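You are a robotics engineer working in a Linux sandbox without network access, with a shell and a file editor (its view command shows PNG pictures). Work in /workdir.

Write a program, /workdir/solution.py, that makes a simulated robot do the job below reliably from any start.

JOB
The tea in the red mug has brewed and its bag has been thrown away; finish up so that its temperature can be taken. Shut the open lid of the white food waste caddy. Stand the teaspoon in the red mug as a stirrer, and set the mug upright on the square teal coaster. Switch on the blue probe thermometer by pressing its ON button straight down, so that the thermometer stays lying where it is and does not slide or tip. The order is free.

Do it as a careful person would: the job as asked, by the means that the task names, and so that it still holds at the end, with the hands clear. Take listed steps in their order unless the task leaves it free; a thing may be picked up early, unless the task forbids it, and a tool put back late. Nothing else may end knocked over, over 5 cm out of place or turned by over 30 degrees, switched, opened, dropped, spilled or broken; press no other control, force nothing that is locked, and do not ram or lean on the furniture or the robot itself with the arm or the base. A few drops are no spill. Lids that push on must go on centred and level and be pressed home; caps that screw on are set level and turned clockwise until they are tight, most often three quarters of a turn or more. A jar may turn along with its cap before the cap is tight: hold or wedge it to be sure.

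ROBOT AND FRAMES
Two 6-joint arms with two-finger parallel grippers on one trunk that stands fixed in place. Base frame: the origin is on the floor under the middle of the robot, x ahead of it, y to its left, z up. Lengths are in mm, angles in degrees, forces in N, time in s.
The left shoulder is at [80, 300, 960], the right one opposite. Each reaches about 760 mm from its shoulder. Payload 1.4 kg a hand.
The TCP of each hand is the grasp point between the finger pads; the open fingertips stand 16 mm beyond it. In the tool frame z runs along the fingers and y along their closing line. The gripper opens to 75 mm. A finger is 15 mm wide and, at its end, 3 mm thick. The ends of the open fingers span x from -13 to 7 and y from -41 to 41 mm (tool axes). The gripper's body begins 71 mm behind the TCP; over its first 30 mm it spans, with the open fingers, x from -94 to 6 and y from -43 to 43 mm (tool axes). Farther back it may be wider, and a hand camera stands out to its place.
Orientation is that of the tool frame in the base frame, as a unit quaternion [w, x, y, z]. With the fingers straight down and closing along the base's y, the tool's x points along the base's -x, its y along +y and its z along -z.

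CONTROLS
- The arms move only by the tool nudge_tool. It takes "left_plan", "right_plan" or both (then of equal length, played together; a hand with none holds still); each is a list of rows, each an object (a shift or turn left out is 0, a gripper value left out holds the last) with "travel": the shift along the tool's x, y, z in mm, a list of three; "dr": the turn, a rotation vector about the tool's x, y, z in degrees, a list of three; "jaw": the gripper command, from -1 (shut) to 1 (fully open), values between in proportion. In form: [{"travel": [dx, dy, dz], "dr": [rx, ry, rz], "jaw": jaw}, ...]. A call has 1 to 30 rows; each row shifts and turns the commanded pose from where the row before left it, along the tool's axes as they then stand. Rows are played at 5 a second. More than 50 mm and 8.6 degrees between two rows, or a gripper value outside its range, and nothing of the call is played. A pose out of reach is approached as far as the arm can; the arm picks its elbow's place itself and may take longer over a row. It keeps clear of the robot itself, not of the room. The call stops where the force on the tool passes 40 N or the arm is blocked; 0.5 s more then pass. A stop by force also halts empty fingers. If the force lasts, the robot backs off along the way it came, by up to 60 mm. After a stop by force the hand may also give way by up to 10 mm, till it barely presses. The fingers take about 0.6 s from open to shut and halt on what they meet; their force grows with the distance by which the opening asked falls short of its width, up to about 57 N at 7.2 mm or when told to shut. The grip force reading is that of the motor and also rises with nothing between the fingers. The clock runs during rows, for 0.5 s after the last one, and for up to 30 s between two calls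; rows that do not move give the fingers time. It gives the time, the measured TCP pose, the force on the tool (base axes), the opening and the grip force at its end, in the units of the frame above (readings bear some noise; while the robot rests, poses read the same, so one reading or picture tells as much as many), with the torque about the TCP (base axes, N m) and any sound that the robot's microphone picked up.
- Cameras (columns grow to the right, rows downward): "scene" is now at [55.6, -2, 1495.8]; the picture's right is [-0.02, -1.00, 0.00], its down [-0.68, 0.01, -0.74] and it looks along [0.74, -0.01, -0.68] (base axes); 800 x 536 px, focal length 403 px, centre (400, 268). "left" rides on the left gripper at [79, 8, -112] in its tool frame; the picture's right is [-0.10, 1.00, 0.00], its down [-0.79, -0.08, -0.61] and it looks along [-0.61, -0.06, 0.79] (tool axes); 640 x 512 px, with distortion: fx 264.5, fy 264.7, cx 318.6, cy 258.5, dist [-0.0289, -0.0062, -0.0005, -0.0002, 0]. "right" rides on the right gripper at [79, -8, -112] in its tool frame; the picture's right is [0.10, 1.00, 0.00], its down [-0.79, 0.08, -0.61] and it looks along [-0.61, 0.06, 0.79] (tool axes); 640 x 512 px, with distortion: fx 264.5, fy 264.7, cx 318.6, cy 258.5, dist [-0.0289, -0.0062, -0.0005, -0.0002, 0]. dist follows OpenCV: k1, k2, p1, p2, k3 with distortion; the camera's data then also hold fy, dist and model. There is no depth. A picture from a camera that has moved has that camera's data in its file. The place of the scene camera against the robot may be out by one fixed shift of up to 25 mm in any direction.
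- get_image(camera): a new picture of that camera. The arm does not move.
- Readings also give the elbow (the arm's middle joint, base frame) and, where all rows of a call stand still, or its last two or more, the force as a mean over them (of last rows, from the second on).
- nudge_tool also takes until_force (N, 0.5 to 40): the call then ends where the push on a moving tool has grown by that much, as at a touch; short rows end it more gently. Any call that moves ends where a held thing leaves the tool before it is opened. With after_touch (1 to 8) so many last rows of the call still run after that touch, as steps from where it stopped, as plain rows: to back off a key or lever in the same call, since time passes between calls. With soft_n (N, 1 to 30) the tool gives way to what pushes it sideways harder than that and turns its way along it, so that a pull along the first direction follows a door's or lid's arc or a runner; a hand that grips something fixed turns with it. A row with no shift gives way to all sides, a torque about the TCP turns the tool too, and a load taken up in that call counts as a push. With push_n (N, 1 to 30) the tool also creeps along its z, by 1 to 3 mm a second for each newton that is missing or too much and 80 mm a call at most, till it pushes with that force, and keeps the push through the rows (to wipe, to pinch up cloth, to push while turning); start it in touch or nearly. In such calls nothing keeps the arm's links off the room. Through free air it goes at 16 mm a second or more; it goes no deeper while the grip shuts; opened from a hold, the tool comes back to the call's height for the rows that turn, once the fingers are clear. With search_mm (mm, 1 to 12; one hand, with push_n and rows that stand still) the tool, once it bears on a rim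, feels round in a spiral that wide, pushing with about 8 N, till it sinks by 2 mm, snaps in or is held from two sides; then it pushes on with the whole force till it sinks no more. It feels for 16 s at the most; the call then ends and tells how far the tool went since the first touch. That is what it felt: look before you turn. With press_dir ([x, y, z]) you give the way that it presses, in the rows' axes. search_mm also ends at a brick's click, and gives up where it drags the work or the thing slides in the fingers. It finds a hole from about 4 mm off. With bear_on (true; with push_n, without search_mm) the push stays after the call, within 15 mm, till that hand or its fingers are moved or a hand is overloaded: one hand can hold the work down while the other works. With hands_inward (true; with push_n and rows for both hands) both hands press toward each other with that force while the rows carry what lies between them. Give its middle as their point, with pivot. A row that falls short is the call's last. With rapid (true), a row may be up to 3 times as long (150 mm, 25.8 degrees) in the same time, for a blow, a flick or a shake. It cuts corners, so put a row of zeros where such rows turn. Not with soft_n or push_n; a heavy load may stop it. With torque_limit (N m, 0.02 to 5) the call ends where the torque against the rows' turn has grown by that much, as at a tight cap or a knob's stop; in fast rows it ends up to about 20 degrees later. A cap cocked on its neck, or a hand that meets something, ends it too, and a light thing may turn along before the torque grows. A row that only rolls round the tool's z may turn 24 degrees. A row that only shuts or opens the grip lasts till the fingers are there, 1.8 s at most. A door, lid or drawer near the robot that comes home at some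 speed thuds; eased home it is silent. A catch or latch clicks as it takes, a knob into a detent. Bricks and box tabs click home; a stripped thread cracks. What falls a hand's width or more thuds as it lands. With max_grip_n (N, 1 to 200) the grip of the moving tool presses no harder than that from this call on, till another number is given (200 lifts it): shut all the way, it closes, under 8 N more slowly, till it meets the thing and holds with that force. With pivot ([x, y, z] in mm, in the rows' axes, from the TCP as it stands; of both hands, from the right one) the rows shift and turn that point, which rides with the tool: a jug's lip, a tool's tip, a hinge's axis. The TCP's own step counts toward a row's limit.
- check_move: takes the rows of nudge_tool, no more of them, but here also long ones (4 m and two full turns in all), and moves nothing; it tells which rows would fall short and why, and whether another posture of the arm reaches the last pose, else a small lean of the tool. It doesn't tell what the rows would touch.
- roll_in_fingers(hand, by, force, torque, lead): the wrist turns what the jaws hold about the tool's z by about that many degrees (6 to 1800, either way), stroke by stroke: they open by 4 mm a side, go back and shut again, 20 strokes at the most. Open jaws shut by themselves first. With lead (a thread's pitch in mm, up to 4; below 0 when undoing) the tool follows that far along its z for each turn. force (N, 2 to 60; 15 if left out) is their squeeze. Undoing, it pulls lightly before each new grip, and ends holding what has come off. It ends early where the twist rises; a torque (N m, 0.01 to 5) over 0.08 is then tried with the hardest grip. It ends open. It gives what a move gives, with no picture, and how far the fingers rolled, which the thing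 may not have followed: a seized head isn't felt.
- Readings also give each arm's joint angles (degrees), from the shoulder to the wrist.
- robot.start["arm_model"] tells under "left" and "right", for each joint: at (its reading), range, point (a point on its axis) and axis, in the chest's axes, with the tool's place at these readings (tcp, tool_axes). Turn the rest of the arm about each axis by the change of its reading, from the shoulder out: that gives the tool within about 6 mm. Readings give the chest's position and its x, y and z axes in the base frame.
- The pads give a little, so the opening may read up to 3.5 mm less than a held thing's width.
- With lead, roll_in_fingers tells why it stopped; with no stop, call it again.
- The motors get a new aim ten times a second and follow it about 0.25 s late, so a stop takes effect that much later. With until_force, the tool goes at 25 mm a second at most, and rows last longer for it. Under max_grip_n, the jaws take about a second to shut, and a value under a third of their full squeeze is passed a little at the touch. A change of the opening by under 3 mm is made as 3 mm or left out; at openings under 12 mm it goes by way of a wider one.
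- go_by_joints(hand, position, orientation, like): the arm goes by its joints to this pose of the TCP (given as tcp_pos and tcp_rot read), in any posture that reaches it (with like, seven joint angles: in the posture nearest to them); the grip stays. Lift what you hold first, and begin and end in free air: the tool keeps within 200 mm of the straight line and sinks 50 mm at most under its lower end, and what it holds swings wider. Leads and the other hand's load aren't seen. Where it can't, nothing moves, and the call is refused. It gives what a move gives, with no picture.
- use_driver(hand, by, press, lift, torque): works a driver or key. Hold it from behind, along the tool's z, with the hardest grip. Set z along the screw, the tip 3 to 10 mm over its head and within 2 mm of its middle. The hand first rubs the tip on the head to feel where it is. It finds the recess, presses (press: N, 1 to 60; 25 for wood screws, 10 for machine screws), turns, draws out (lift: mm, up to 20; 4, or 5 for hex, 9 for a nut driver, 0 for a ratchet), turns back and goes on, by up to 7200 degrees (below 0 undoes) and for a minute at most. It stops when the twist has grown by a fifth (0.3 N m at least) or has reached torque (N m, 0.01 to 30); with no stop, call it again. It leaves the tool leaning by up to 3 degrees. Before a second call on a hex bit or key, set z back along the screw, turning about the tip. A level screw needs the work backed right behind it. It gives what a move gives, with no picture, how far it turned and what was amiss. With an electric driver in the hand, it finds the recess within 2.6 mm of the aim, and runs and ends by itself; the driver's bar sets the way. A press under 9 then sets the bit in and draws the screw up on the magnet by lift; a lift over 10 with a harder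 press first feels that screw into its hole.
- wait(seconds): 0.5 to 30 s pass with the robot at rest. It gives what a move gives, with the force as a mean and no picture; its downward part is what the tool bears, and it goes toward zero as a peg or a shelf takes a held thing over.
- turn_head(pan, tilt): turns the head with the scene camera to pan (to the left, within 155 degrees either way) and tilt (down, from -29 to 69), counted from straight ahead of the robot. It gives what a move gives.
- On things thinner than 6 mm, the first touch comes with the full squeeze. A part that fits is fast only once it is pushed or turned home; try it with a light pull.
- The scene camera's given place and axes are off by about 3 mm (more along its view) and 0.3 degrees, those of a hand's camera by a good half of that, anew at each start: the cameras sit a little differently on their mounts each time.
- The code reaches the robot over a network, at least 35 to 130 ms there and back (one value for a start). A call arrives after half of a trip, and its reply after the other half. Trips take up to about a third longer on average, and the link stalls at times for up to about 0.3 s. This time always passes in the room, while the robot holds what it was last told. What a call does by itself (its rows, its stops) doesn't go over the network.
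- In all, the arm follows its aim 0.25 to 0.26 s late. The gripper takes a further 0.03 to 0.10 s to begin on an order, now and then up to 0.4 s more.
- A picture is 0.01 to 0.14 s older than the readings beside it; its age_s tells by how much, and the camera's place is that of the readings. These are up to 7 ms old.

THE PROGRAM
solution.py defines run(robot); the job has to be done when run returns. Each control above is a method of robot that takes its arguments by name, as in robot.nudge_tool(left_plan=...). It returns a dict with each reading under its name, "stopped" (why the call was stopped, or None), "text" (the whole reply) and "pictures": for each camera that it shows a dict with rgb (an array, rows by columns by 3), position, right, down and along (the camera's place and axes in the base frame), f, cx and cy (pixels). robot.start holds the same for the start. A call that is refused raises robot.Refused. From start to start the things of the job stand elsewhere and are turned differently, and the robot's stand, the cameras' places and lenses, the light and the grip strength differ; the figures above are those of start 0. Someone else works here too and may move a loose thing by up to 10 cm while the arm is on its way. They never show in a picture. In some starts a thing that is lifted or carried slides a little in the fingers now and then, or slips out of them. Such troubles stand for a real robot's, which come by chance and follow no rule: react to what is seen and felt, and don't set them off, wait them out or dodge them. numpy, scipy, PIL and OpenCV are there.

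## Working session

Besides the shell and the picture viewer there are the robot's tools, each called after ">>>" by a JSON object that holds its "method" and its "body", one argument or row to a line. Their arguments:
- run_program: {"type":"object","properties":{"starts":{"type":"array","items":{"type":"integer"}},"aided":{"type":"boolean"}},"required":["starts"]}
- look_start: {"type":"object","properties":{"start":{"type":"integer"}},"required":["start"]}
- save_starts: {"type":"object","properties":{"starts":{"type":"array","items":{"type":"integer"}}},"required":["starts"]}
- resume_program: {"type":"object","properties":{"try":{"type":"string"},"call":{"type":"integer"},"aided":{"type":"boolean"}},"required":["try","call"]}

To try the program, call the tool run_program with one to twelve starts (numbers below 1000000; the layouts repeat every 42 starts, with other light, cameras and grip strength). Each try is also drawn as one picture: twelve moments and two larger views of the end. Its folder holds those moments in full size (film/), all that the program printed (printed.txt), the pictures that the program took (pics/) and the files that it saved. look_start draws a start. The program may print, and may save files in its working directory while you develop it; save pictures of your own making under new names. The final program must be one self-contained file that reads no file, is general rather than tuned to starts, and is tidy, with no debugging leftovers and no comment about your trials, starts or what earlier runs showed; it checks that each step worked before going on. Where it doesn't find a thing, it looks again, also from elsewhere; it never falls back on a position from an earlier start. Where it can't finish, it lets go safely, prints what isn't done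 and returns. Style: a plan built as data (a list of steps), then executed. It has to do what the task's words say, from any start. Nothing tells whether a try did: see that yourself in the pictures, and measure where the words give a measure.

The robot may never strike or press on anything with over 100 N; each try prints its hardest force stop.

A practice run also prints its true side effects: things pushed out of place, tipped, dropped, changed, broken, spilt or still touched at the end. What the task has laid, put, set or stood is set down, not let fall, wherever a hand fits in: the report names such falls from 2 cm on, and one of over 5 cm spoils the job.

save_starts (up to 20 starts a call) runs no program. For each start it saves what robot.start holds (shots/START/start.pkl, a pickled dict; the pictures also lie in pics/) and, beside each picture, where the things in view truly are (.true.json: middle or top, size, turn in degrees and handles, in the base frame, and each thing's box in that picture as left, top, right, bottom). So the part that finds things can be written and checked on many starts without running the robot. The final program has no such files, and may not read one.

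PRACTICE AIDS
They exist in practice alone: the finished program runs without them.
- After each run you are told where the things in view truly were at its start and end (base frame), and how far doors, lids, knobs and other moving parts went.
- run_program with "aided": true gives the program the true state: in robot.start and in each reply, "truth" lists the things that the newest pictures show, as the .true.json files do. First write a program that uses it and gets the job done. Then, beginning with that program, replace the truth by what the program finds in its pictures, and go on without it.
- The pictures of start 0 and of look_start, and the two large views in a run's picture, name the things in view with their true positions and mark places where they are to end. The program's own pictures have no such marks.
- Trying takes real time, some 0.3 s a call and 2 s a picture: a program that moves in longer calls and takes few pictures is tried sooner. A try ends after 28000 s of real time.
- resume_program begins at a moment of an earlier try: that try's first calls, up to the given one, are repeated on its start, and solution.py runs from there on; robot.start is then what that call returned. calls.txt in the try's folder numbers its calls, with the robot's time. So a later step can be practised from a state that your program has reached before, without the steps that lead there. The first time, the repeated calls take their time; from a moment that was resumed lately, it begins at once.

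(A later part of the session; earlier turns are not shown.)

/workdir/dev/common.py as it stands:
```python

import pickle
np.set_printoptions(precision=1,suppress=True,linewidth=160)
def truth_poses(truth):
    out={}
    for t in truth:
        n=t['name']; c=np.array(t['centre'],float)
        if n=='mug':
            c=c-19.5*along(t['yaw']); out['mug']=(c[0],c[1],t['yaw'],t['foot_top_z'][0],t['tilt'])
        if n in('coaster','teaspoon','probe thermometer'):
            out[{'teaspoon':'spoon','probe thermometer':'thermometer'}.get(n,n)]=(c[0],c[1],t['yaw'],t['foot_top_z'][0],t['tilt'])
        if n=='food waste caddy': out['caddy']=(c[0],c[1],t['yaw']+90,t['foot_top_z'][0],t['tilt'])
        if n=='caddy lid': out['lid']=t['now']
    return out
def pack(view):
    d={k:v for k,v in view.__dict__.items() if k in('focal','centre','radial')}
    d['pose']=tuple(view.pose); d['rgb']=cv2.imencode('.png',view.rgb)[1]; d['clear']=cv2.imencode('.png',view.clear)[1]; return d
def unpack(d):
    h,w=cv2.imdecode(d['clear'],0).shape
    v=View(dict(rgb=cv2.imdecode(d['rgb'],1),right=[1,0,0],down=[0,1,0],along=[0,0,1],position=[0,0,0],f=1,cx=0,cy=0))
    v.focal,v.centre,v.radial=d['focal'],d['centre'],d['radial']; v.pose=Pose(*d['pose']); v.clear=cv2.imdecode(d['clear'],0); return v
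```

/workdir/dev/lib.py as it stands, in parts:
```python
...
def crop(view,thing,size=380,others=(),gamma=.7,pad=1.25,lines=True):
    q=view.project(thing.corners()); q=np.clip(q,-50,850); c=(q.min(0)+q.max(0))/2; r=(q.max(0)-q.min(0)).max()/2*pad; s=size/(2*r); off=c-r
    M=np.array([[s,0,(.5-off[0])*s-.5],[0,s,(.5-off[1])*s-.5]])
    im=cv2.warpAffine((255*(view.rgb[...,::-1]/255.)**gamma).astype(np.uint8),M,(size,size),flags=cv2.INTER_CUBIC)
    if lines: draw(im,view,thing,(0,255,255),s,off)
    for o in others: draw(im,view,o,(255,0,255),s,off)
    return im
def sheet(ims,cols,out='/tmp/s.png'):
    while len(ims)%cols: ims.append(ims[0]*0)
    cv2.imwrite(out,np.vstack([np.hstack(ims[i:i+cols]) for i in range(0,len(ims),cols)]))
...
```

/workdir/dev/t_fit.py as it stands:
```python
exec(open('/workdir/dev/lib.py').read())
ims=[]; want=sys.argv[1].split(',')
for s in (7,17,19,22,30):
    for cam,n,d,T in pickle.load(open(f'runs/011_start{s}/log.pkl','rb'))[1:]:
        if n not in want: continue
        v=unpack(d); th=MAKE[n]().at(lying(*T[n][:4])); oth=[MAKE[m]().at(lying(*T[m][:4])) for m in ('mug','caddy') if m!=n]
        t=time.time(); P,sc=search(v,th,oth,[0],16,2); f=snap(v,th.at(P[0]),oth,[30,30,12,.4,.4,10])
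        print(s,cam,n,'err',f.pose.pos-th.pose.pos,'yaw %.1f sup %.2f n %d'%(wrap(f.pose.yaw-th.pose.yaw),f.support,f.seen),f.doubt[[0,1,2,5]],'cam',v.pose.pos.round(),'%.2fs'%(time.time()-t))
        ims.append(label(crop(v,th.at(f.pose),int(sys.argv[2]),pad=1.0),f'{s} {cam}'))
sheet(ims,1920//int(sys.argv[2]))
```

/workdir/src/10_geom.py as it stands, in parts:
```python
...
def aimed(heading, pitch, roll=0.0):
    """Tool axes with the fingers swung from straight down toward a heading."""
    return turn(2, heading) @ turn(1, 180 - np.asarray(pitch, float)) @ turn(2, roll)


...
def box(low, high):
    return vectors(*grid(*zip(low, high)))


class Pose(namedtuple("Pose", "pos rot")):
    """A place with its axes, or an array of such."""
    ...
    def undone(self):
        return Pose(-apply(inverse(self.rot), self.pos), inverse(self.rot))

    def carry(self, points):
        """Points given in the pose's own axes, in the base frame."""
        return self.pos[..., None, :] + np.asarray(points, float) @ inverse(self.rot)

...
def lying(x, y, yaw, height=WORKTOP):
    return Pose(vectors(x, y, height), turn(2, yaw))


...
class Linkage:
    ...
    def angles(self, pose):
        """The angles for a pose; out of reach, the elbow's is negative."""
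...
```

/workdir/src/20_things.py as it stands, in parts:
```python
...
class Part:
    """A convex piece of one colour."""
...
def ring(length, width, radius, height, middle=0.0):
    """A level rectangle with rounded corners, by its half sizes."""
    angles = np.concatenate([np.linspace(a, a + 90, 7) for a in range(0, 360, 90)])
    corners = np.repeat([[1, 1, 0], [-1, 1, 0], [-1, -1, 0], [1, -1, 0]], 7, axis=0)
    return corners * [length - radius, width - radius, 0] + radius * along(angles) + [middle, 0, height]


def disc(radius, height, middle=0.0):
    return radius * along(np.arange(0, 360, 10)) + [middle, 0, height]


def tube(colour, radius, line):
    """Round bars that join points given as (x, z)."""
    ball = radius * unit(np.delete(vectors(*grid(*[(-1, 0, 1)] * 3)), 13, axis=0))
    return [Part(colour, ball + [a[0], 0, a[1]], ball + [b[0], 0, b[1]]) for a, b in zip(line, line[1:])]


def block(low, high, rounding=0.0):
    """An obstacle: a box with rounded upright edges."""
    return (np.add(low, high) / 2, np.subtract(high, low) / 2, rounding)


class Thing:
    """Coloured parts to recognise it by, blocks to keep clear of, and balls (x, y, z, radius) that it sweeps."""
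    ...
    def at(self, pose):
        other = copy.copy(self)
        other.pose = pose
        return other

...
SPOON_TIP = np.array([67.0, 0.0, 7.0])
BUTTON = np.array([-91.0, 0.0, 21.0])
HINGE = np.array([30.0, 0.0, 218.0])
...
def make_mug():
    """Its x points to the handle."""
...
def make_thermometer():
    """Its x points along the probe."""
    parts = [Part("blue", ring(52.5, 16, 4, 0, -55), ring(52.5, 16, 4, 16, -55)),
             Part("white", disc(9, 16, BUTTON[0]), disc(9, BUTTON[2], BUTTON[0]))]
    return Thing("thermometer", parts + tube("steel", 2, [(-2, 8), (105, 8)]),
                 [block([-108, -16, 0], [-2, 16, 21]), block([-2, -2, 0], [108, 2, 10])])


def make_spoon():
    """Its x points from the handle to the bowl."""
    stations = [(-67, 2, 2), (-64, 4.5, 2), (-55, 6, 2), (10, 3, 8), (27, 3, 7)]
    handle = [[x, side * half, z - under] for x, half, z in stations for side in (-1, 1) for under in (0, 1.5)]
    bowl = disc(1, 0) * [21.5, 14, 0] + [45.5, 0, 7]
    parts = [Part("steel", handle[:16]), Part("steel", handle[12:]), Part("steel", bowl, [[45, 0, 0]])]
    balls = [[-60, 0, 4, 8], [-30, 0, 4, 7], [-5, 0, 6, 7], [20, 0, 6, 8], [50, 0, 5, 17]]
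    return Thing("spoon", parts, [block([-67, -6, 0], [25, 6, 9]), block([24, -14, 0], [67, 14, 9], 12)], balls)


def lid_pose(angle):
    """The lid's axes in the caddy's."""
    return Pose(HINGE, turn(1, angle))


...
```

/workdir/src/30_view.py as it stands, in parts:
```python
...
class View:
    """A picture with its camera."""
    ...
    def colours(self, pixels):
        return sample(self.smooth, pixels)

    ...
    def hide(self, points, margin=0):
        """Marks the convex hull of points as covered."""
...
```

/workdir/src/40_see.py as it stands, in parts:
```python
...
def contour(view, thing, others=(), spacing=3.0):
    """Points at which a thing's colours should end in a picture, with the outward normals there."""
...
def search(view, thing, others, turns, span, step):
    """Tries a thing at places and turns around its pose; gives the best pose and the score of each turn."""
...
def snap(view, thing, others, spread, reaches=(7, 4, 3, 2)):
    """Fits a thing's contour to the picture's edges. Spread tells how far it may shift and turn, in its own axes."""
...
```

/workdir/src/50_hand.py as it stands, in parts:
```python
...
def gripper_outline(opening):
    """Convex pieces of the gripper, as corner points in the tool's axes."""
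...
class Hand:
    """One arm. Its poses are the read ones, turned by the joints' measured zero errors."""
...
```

View /tmp/s.png

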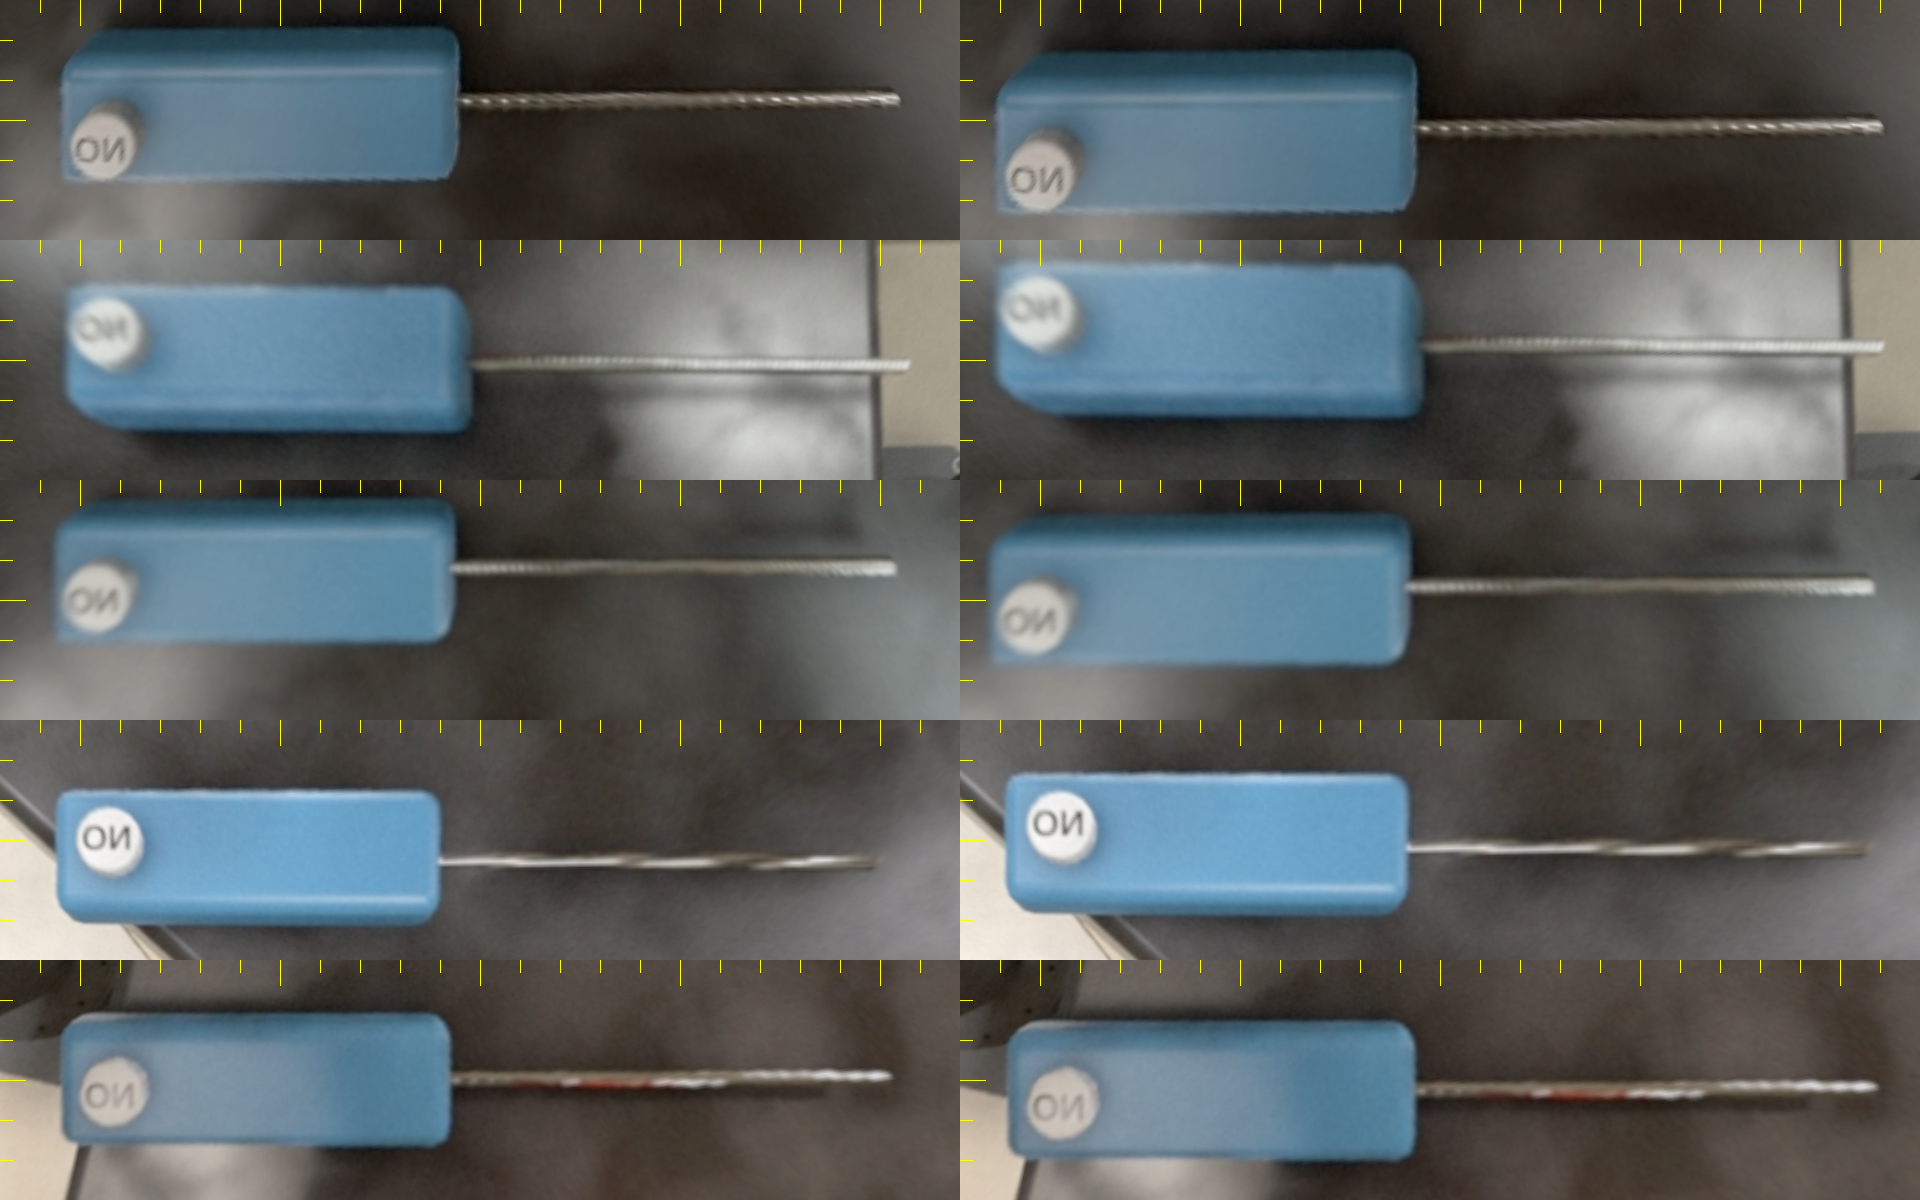

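```bash
cd /workdir && python3 - <<'E'
s=open('/workdir/src/20_things.py').read()
a=s.index('    parts = [Part("blue"'); b=s.index('def make_spoon')
s=s[:a]+'''    body = [ring(50 - inset, 16 - inset, 4 - inset / 2, z, -57.5) for z, inset in ((0, 3), (3, 0), (13, 0), (16, 3))]
    parts = [Part("blue", *body), Part("white", disc(8, 16, BUTTON[0]), disc(8, BUTTON[2], BUTTON[0]))]
    return Thing("thermometer", parts + tube("steel", 1.8, [(-8, 8), (106, 8)]),
                 [block([-108, -16, 0], [-7, 16, 21]), block([-7, -2, 0], [108, 2, 10])])


'''+s[b:]
s=s.replace('BUTTON = np.array([-91.0,','BUTTON = np.array([-91.5,')
open('/workdir/src/20_things.py','w').write(s)
E
python3 dev/t_fit.py thermometer 274 | cut -c1-100;  python3 dev/t_fit.py caddy 480 | cut -c1-100; python3 -c "
import cv2; im=cv2.imread('/tmp/s.png'); cv2.imwrite('/tmp/s.png',im[:1440])"
```

```text
7 right thermometer err [ 2.7 -0.3 -2.6] yaw 0.0 sup 0.92 n 274 [0.3 0.5 0.6 0.3] cam [ 418. -148. 1
17 right thermometer err [-0.9  4.9  0.8] yaw 0.1 sup 0.75 n 271 [0.4 0.5 0.8 0.2] cam [ 440. -209. 
19 right thermometer err [-2.9  1.5 -0.8] yaw -0.1 sup 0.90 n 284 [0.3 0.5 0.8 0.2] cam [ 409. -240.
22 right thermometer err [-0.5 -1.  -4.4] yaw 0.1 sup 0.93 n 284 [0.2 0.2 0.5 0.2] cam [ 403.  -30. 
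30 right thermometer err [ 1.   2.9 -1.5] yaw 0.1 sup 0.88 n 290 [0.2 0.2 0.6 0.1] cam [ 427. -226. 
7 right caddy err [ 1.6  4.5 -2.1] yaw 1.4 sup 0.68 n 190 [1.4 2.7 1.  0.7] cam [ 440. -353. 1233.] 
7 left caddy err [ 7.  -1.3  4.5] yaw 0.1 sup 0.67 n 273 [1.2 0.6 0.9 0.7] cam [ 231.  383. 1294.] 0
7 right caddy err [ 1.4  6.4 -7.5] yaw -0.3 sup 0.75 n 171 [1.4 2.6 0.6 0.7] cam [ 428. -367.  998.]
7 left caddy err [ 5.1 -3.3 -0.7] yaw -1.6 sup 0.64 n 324 [0.7 0.6 0.3 0.6] cam [ 398.  564. 1101.] 
17 right caddy err [-2.1  4.3  1.4] yaw 1.5 sup 0.67 n 198 [1.2 2.6 1.  0.6] cam [ 443. -323. 1234.]
17 left caddy err [-3.6  0.6  8.6] yaw -0.8 sup 0.67 n 282 [1.1 0.8 0.7 0.7] cam [ 172.  397. 1294.]
17 right caddy err [-1.2  3.9  1.7] yaw 0.3 sup 0.64 n 166 [1.6 3.4 0.9 0.7] cam [ 432. -338.  998.]
17 left caddy err [-15.4  11.7   0.3] yaw -1.6 sup 0.45 n 431 [0.5 0.7 0.2 0.5] cam [ 397.  425. 104
19 right caddy err [ 2.6  2.8 -1.3] yaw 1.4 sup 0.69 n 207 [1.3 2.4 1.  0.7] cam [ 442. -355. 1232.]
19 left caddy err [  0.3 -10.8   9. ] yaw -1.1 sup 0.66 n 268 [1.2 0.6 0.8 0.8] cam [ 230.  385. 129
19 right caddy err [ 7.2  8.1 -2.7] yaw 1.8 sup 0.69 n 193 [1.4 2.4 0.6 0.7] cam [ 432. -368.  999.]
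19 left caddy err [-0.4 -8.   9.3] yaw -2.7 sup 0.62 n 325 [0.7 0.6 0.3 0.6] cam [ 398.  565. 1099.]
22 right caddy err [-1.9  5.3  2.9] yaw 1.4 sup 0.69 n 198 [1.2 2.6 1.  0.6] cam [ 490. -275. 1234.]
22 right caddy err [ -2.6 -28.2  -2.5] yaw 4.3 sup 0.60 n 190 [1.  5.2 0.6 0.7] cam [ 655. -331. 111
22 left caddy err [5.4 3.1 4.4] yaw -1.8 sup 0.56 n 276 [1.3 0.8 0.9 0.8] cam [ 216.  409. 1294.] 0.
22 left caddy err [-6.3  6.7  0.4] yaw -4.0 sup 0.45 n 425 [0.6 0.5 0.2 0.3] cam [ 441.  456. 1040.]
30 right caddy err [1.  8.3 7.6] yaw 1.5 sup 0.69 n 204 [1.2 2.5 1.  0.6] cam [ 441. -325. 1232.] 0.
30 left caddy err [ 1.5  3.8 -3.8] yaw -0.7 sup 0.68 n 278 [1.1 0.8 0.7 0.7] cam [ 172.  394. 1293.]
30 right caddy err [ 4.1 12.9  5.7] yaw 1.3 sup 0.64 n 163 [1.3 3.  0.8 0.7] cam [ 431. -338.  999.]
30 left caddy err [ 2.6  5.9 -4.8] yaw -3.6 sup 0.60 n 337 [0.8 0.6 0.3 0.7] cam [ 328.  588. 1023.]
```

View /tmp/s.png

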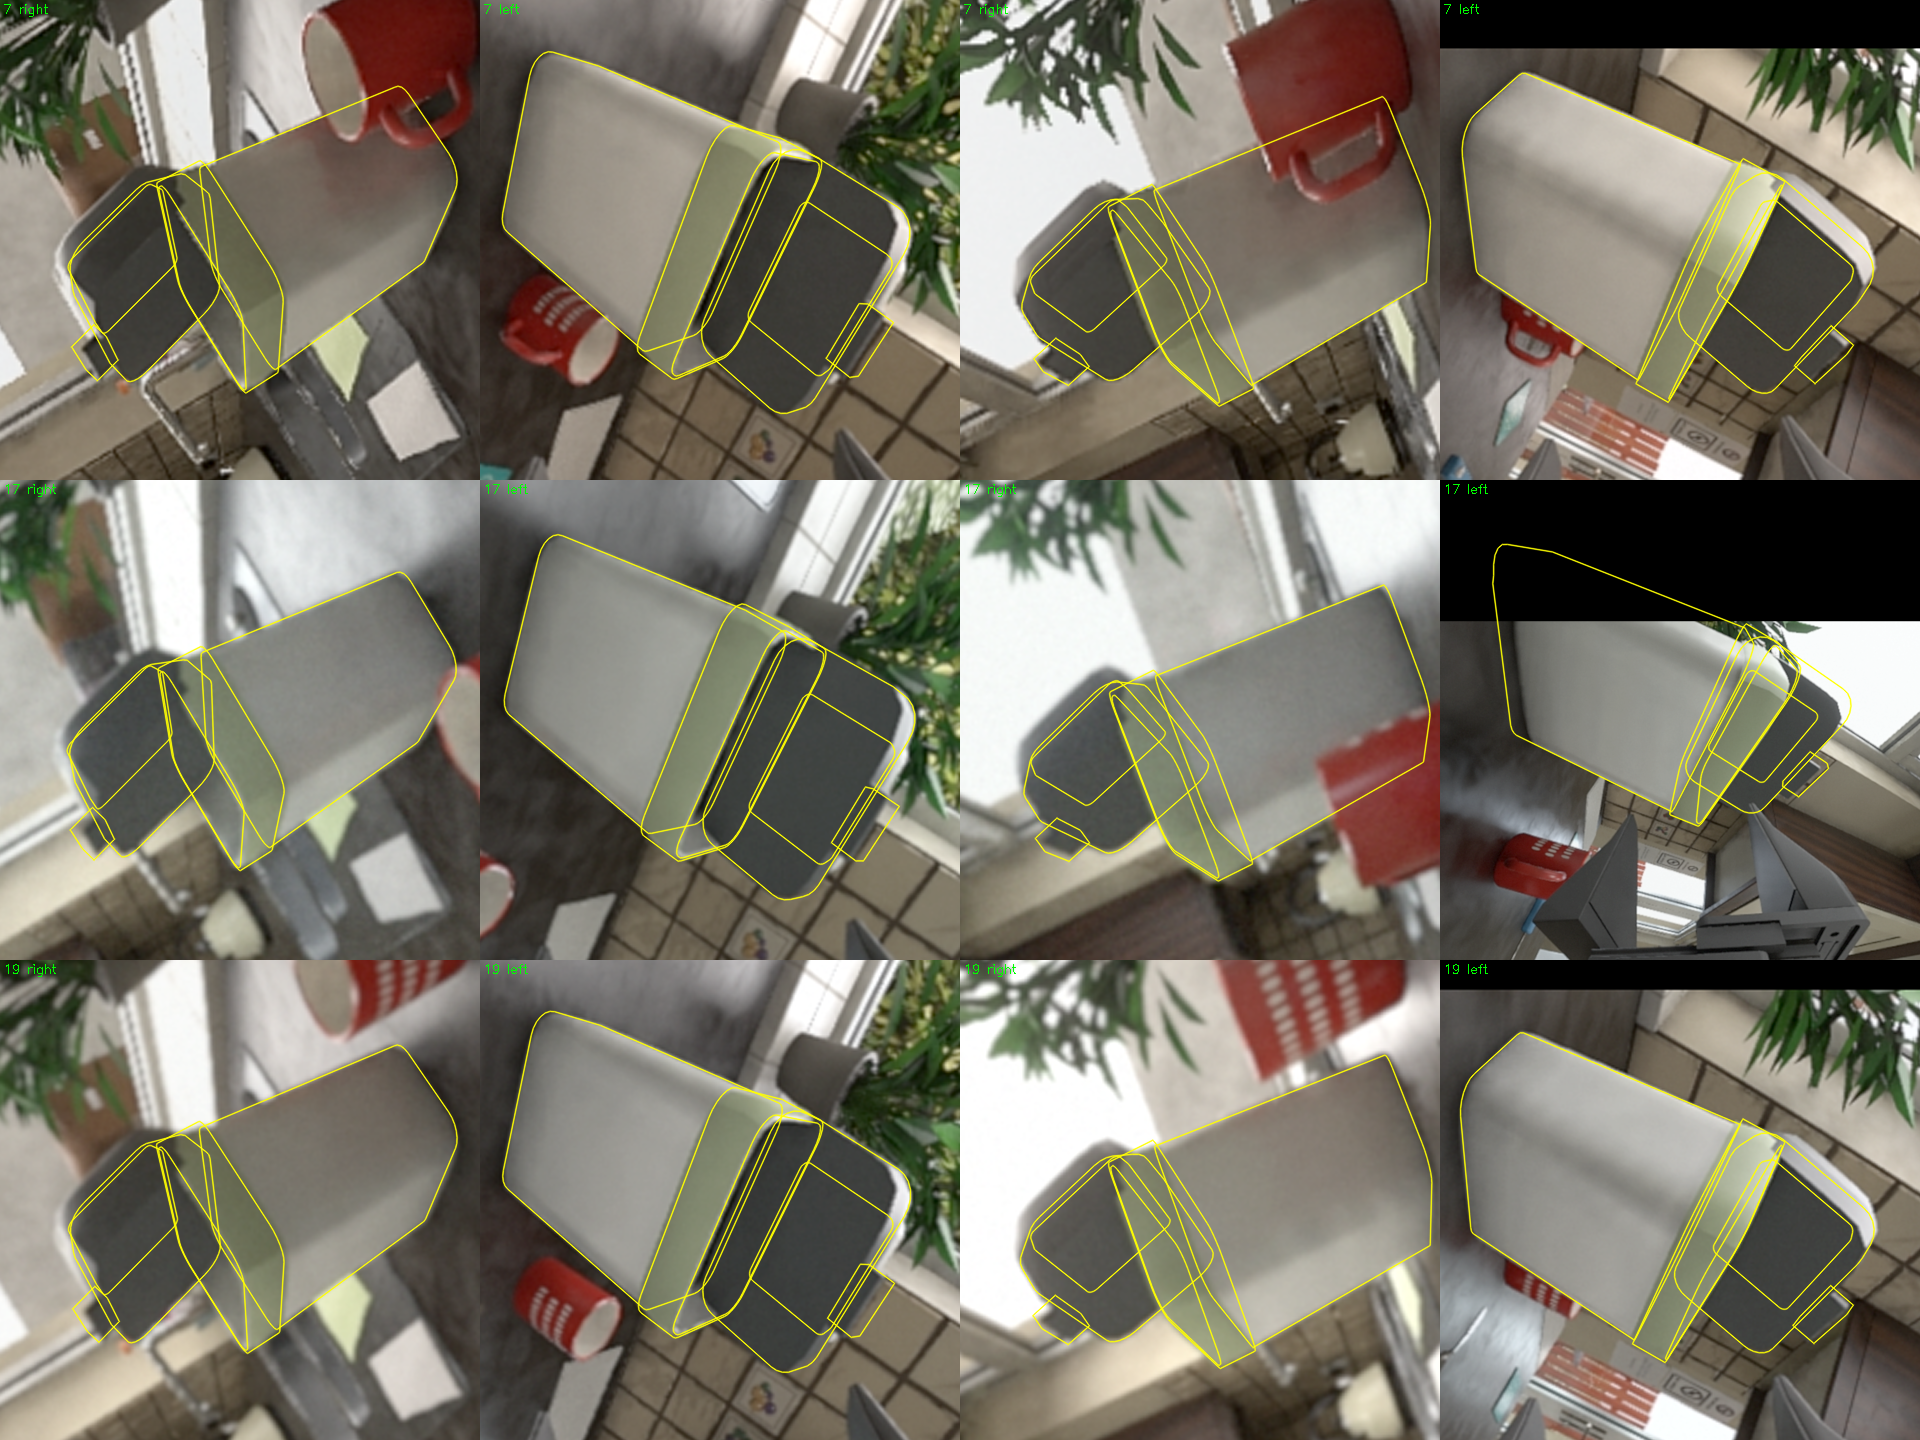

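```bash
cd /workdir && cat > dev/t_shape2.py <<'E'
exec(open('/workdir/dev/lib.py').read())
P=dict(bx=50,by=74,br=20,tx=63,ty=89,tr=22,gz=178,gx=66,gy=92,gr=22,l0x=67,l0y=93,l0r=25,l0z=0,l1x=66,l1y=92,l1z=22,l2x=56,l2y=80,l2r=22,l2z=50,wx=54,wy=58,wm=-30,wz0=44,wz1=56,wr=8,ta=-120,tw=25,tz0=0,tz1=13)
def mk(p,angle):
    globals().update(p)
    lid=[("grey",np.vstack([ring(l0x,l0y,l0r,l0z,-30),ring(l1x,l1y,l0r,l1z,-30),ring(l2x,l2y,l2r,l2z,-30)])),("white",np.vstack([ring(wx,wy,wr,wz0,wm),ring(wx-2,wy-2,wr,wz1,wm)])),("grey",box([ta,-tw,tz0],[-95,tw,tz1]))]
    lid=[Part(c,lid_pose(angle).carry(q)) for c,q in lid]
    body=[Part("white",ring(bx,by,br,0),ring(tx,ty,tr,gz)),Part("green",ring(gx,gy,gr,gz),ring(67,93,gr,215)),Part("inside",ring(64,90,gr-2,214),ring(64,90,gr-2,215.1))]
    return Thing('caddy',body+lid,[])
D=[]
for s in (7,17,19,22,30):
    L=pickle.load(open(f'runs/011_start{s}/log.pkl','rb'))
    for i,(cam,n,d,T) in enumerate(L):
        if (n=='caddy' and not (s in(17,22) and i==len(L)-1) and not (s==22 and i==len(L)-3)) or (n is None and s in (7,30)): D.append([unpack(d),lying(*T['caddy'][:4]),75,[make_mug().at(lying(*T['mug'][:4]))],1])
def old(path):
    j=json.load(open(path+'.json')); j['rgb']=cv2.imread(path+'.png')[...,::-1]; j=j.get('camera',j) if False else j
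    return j
for n,ang,w in (('074_scene',0,3),('053_scene',.6,2),('003_left',75,1),('044_left',None,0),('048_left',.6,2),('060_left',.6,2),('012_left',75,2),('020_left',75,2)):
    if not w: continue
    j=old('runs/010_start0/pics/'+n)
    if 'position' not in j: print(j.keys())
    v=View(j)
    if 'left' in n:
        st=pickle.load(open('shots/0/start.pkl','rb'))
        class R: start=st
        h=Hand(R,'left'); h.errors=np.array([-.3,0,0,1.9,-1.7,2.4]); m=h.linkage.angles(Pose(np.array([480,200,950]),aimed(-15,20))); h.offset=h.linkage.pose(m+h.errors).pos-h.linkage.pose(m).pos
        h.here=h.linkage.angles(v.pose@h.mount.undone()); v.pose=h.pose()@h.mount
        for piece in gripper_outline(75 if n<'01' else 0): v.hide(h.pose().carry(piece),4)
    D.append([v,lying(660,200,0),ang,[],w])
def cost(p):
    M={a:mk(p,a) for a in (0,.6,75)}; tot=0
    for v,pose,a,oth,w in D:
        l=contour(v,M[a].at(pose),oth,5); off=np.arange(-R_,R_+.1,.25)[:,None]
        i,o=(v.colours(l.pixels+(off[...,None]+sd)*l.normals) for sd in(-.8,.8))
        sl=np.where(l.tints.any(-1),((i-o)*l.tints).sum(-1)/2,np.abs((i-o).sum(-1)))/(i+o+20).sum(-1)
        g=np.exp(-.5*(off/(R_/2.5))**2); tot-=w*(np.tanh(np.maximum(sl,0)*5)*g).max(0).mean()
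    return tot
for it,(step,R_) in enumerate([(4,8),(3,6),(2,5),(2,4),(1,3),(1,3),(1,2.5)]):
    for d in D:
        th=mk(P,d[2]).at(d[1])
        if it==0: th=th.at(search(d[0],th,d[3],[0],27 if d[0].radial[0]==0 else 9,3)[0][0])
        d[1]=snap(d[0],th,d[3],[8,8,5,.15,.15,.1]).pose; d[1]=Pose(d[1].pos,np.eye(3)) if it<6 else d[1]
    best=cost(P)
    for k in P:
        for sg in(1,-1):
            ok=False
            while True:
                q={**P,k:P[k]+sg*step}
                if min(q['wr'],q['br'],q['l2r'])<2: break
                c=cost(q)
                if c<best-1e-3: best,P,ok=c,q,True
                else: break
            if ok: break
    print(it,round(best,2),P,flush=True)
print([ (d[1].pos.round()) for d in D])
sheet([crop(d[0],mk(P,d[2]).at(d[1]),480,pad=.9) for d in D[:4]+D[-7:]+D[4:5]],4)
E
timeout 570 python3 dev/t_shape2.py 2>&1 | tail -4
```

```text
4 -18.17 {'bx': 50, 'by': 74, 'br': 14, 'tx': 63, 'ty': 89, 'tr': 25, 'gz': 176, 'gx': 64, 'gy': 91, 'gr': 26, 'l0x': 66, 'l0y': 93, 'l0r': 30, 'l0z': 0, 'l1x': 62, 'l1y': 94, 'l1z': 30, 'l2x': 61, 'l2y': 76, 'l2r': 27, 'l2z': 57, 'wx': 50, 'wy': 62, 'wm': -25, 'wz0': 42, 'wz1': 59, 'wr': 17, 'ta': -116, 'tw': 26, 'tz0': 2, 'tz1': 10}
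5 -18.19 {'bx': 50, 'by': 74, 'br': 14, 'tx': 63, 'ty': 89, 'tr': 25, 'gz': 176, 'gx': 64, 'gy': 91, 'gr': 26, 'l0x': 66, 'l0y': 93, 'l0r': 30, 'l0z': 0, 'l1x': 62, 'l1y': 94, 'l1z': 29, 'l2x': 61, 'l2y': 76, 'l2r': 27, 'l2z': 58, 'wx': 50, 'wy': 62, 'wm': -23, 'wz0': 41, 'wz1': 59, 'wr': 17, 'ta': -115, 'tw': 26, 'tz0': 2, 'tz1': 11}
6 -17.95 {'bx': 50, 'by': 74, 'br': 14, 'tx': 63, 'ty': 89, 'tr': 25, 'gz': 176, 'gx': 64, 'gy': 91, 'gr': 26, 'l0x': 66, 'l0y': 93, 'l0r': 30, 'l0z': 0, 'l1x': 62, 'l1y': 94, 'l1z': 29, 'l2x': 60, 'l2y': 76, 'l2r': 27, 'l2z': 58, 'wx': 50, 'wy': 62, 'wm': -23, 'wz0': 41, 'wz1': 59, 'wr': 17, 'ta': -115, 'tw': 26, 'tz0': 2, 'tz1': 10}
[array([691., 261., 902.]), array([710., 253., 898.]), array([718., 249., 904.]), array([709., 251., 894.]), array([713., 246., 900.]), array([657., 303., 901.]), array([656., 301., 908.]), array([658., 304., 903.]), array([712., 254., 899.]), array([714., 238., 906.]), array([714., 253., 898.]), array([707., 242., 911.]), array([709., 357., 901.]), array([713., 354., 906.]), array([677., 302., 900.]), array([660., 306., 907.]), array([662., 304., 896.]), array([662., 308., 906.]), array([662., 305., 895.]), array([673., 210., 895.]), array([673., 210., 894.]), array([660., 198., 905.]), array([661., 199., 900.]), array([654., 199., 901.]), array([650., 200., 903.]), array([649., 204., 904.])]
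```

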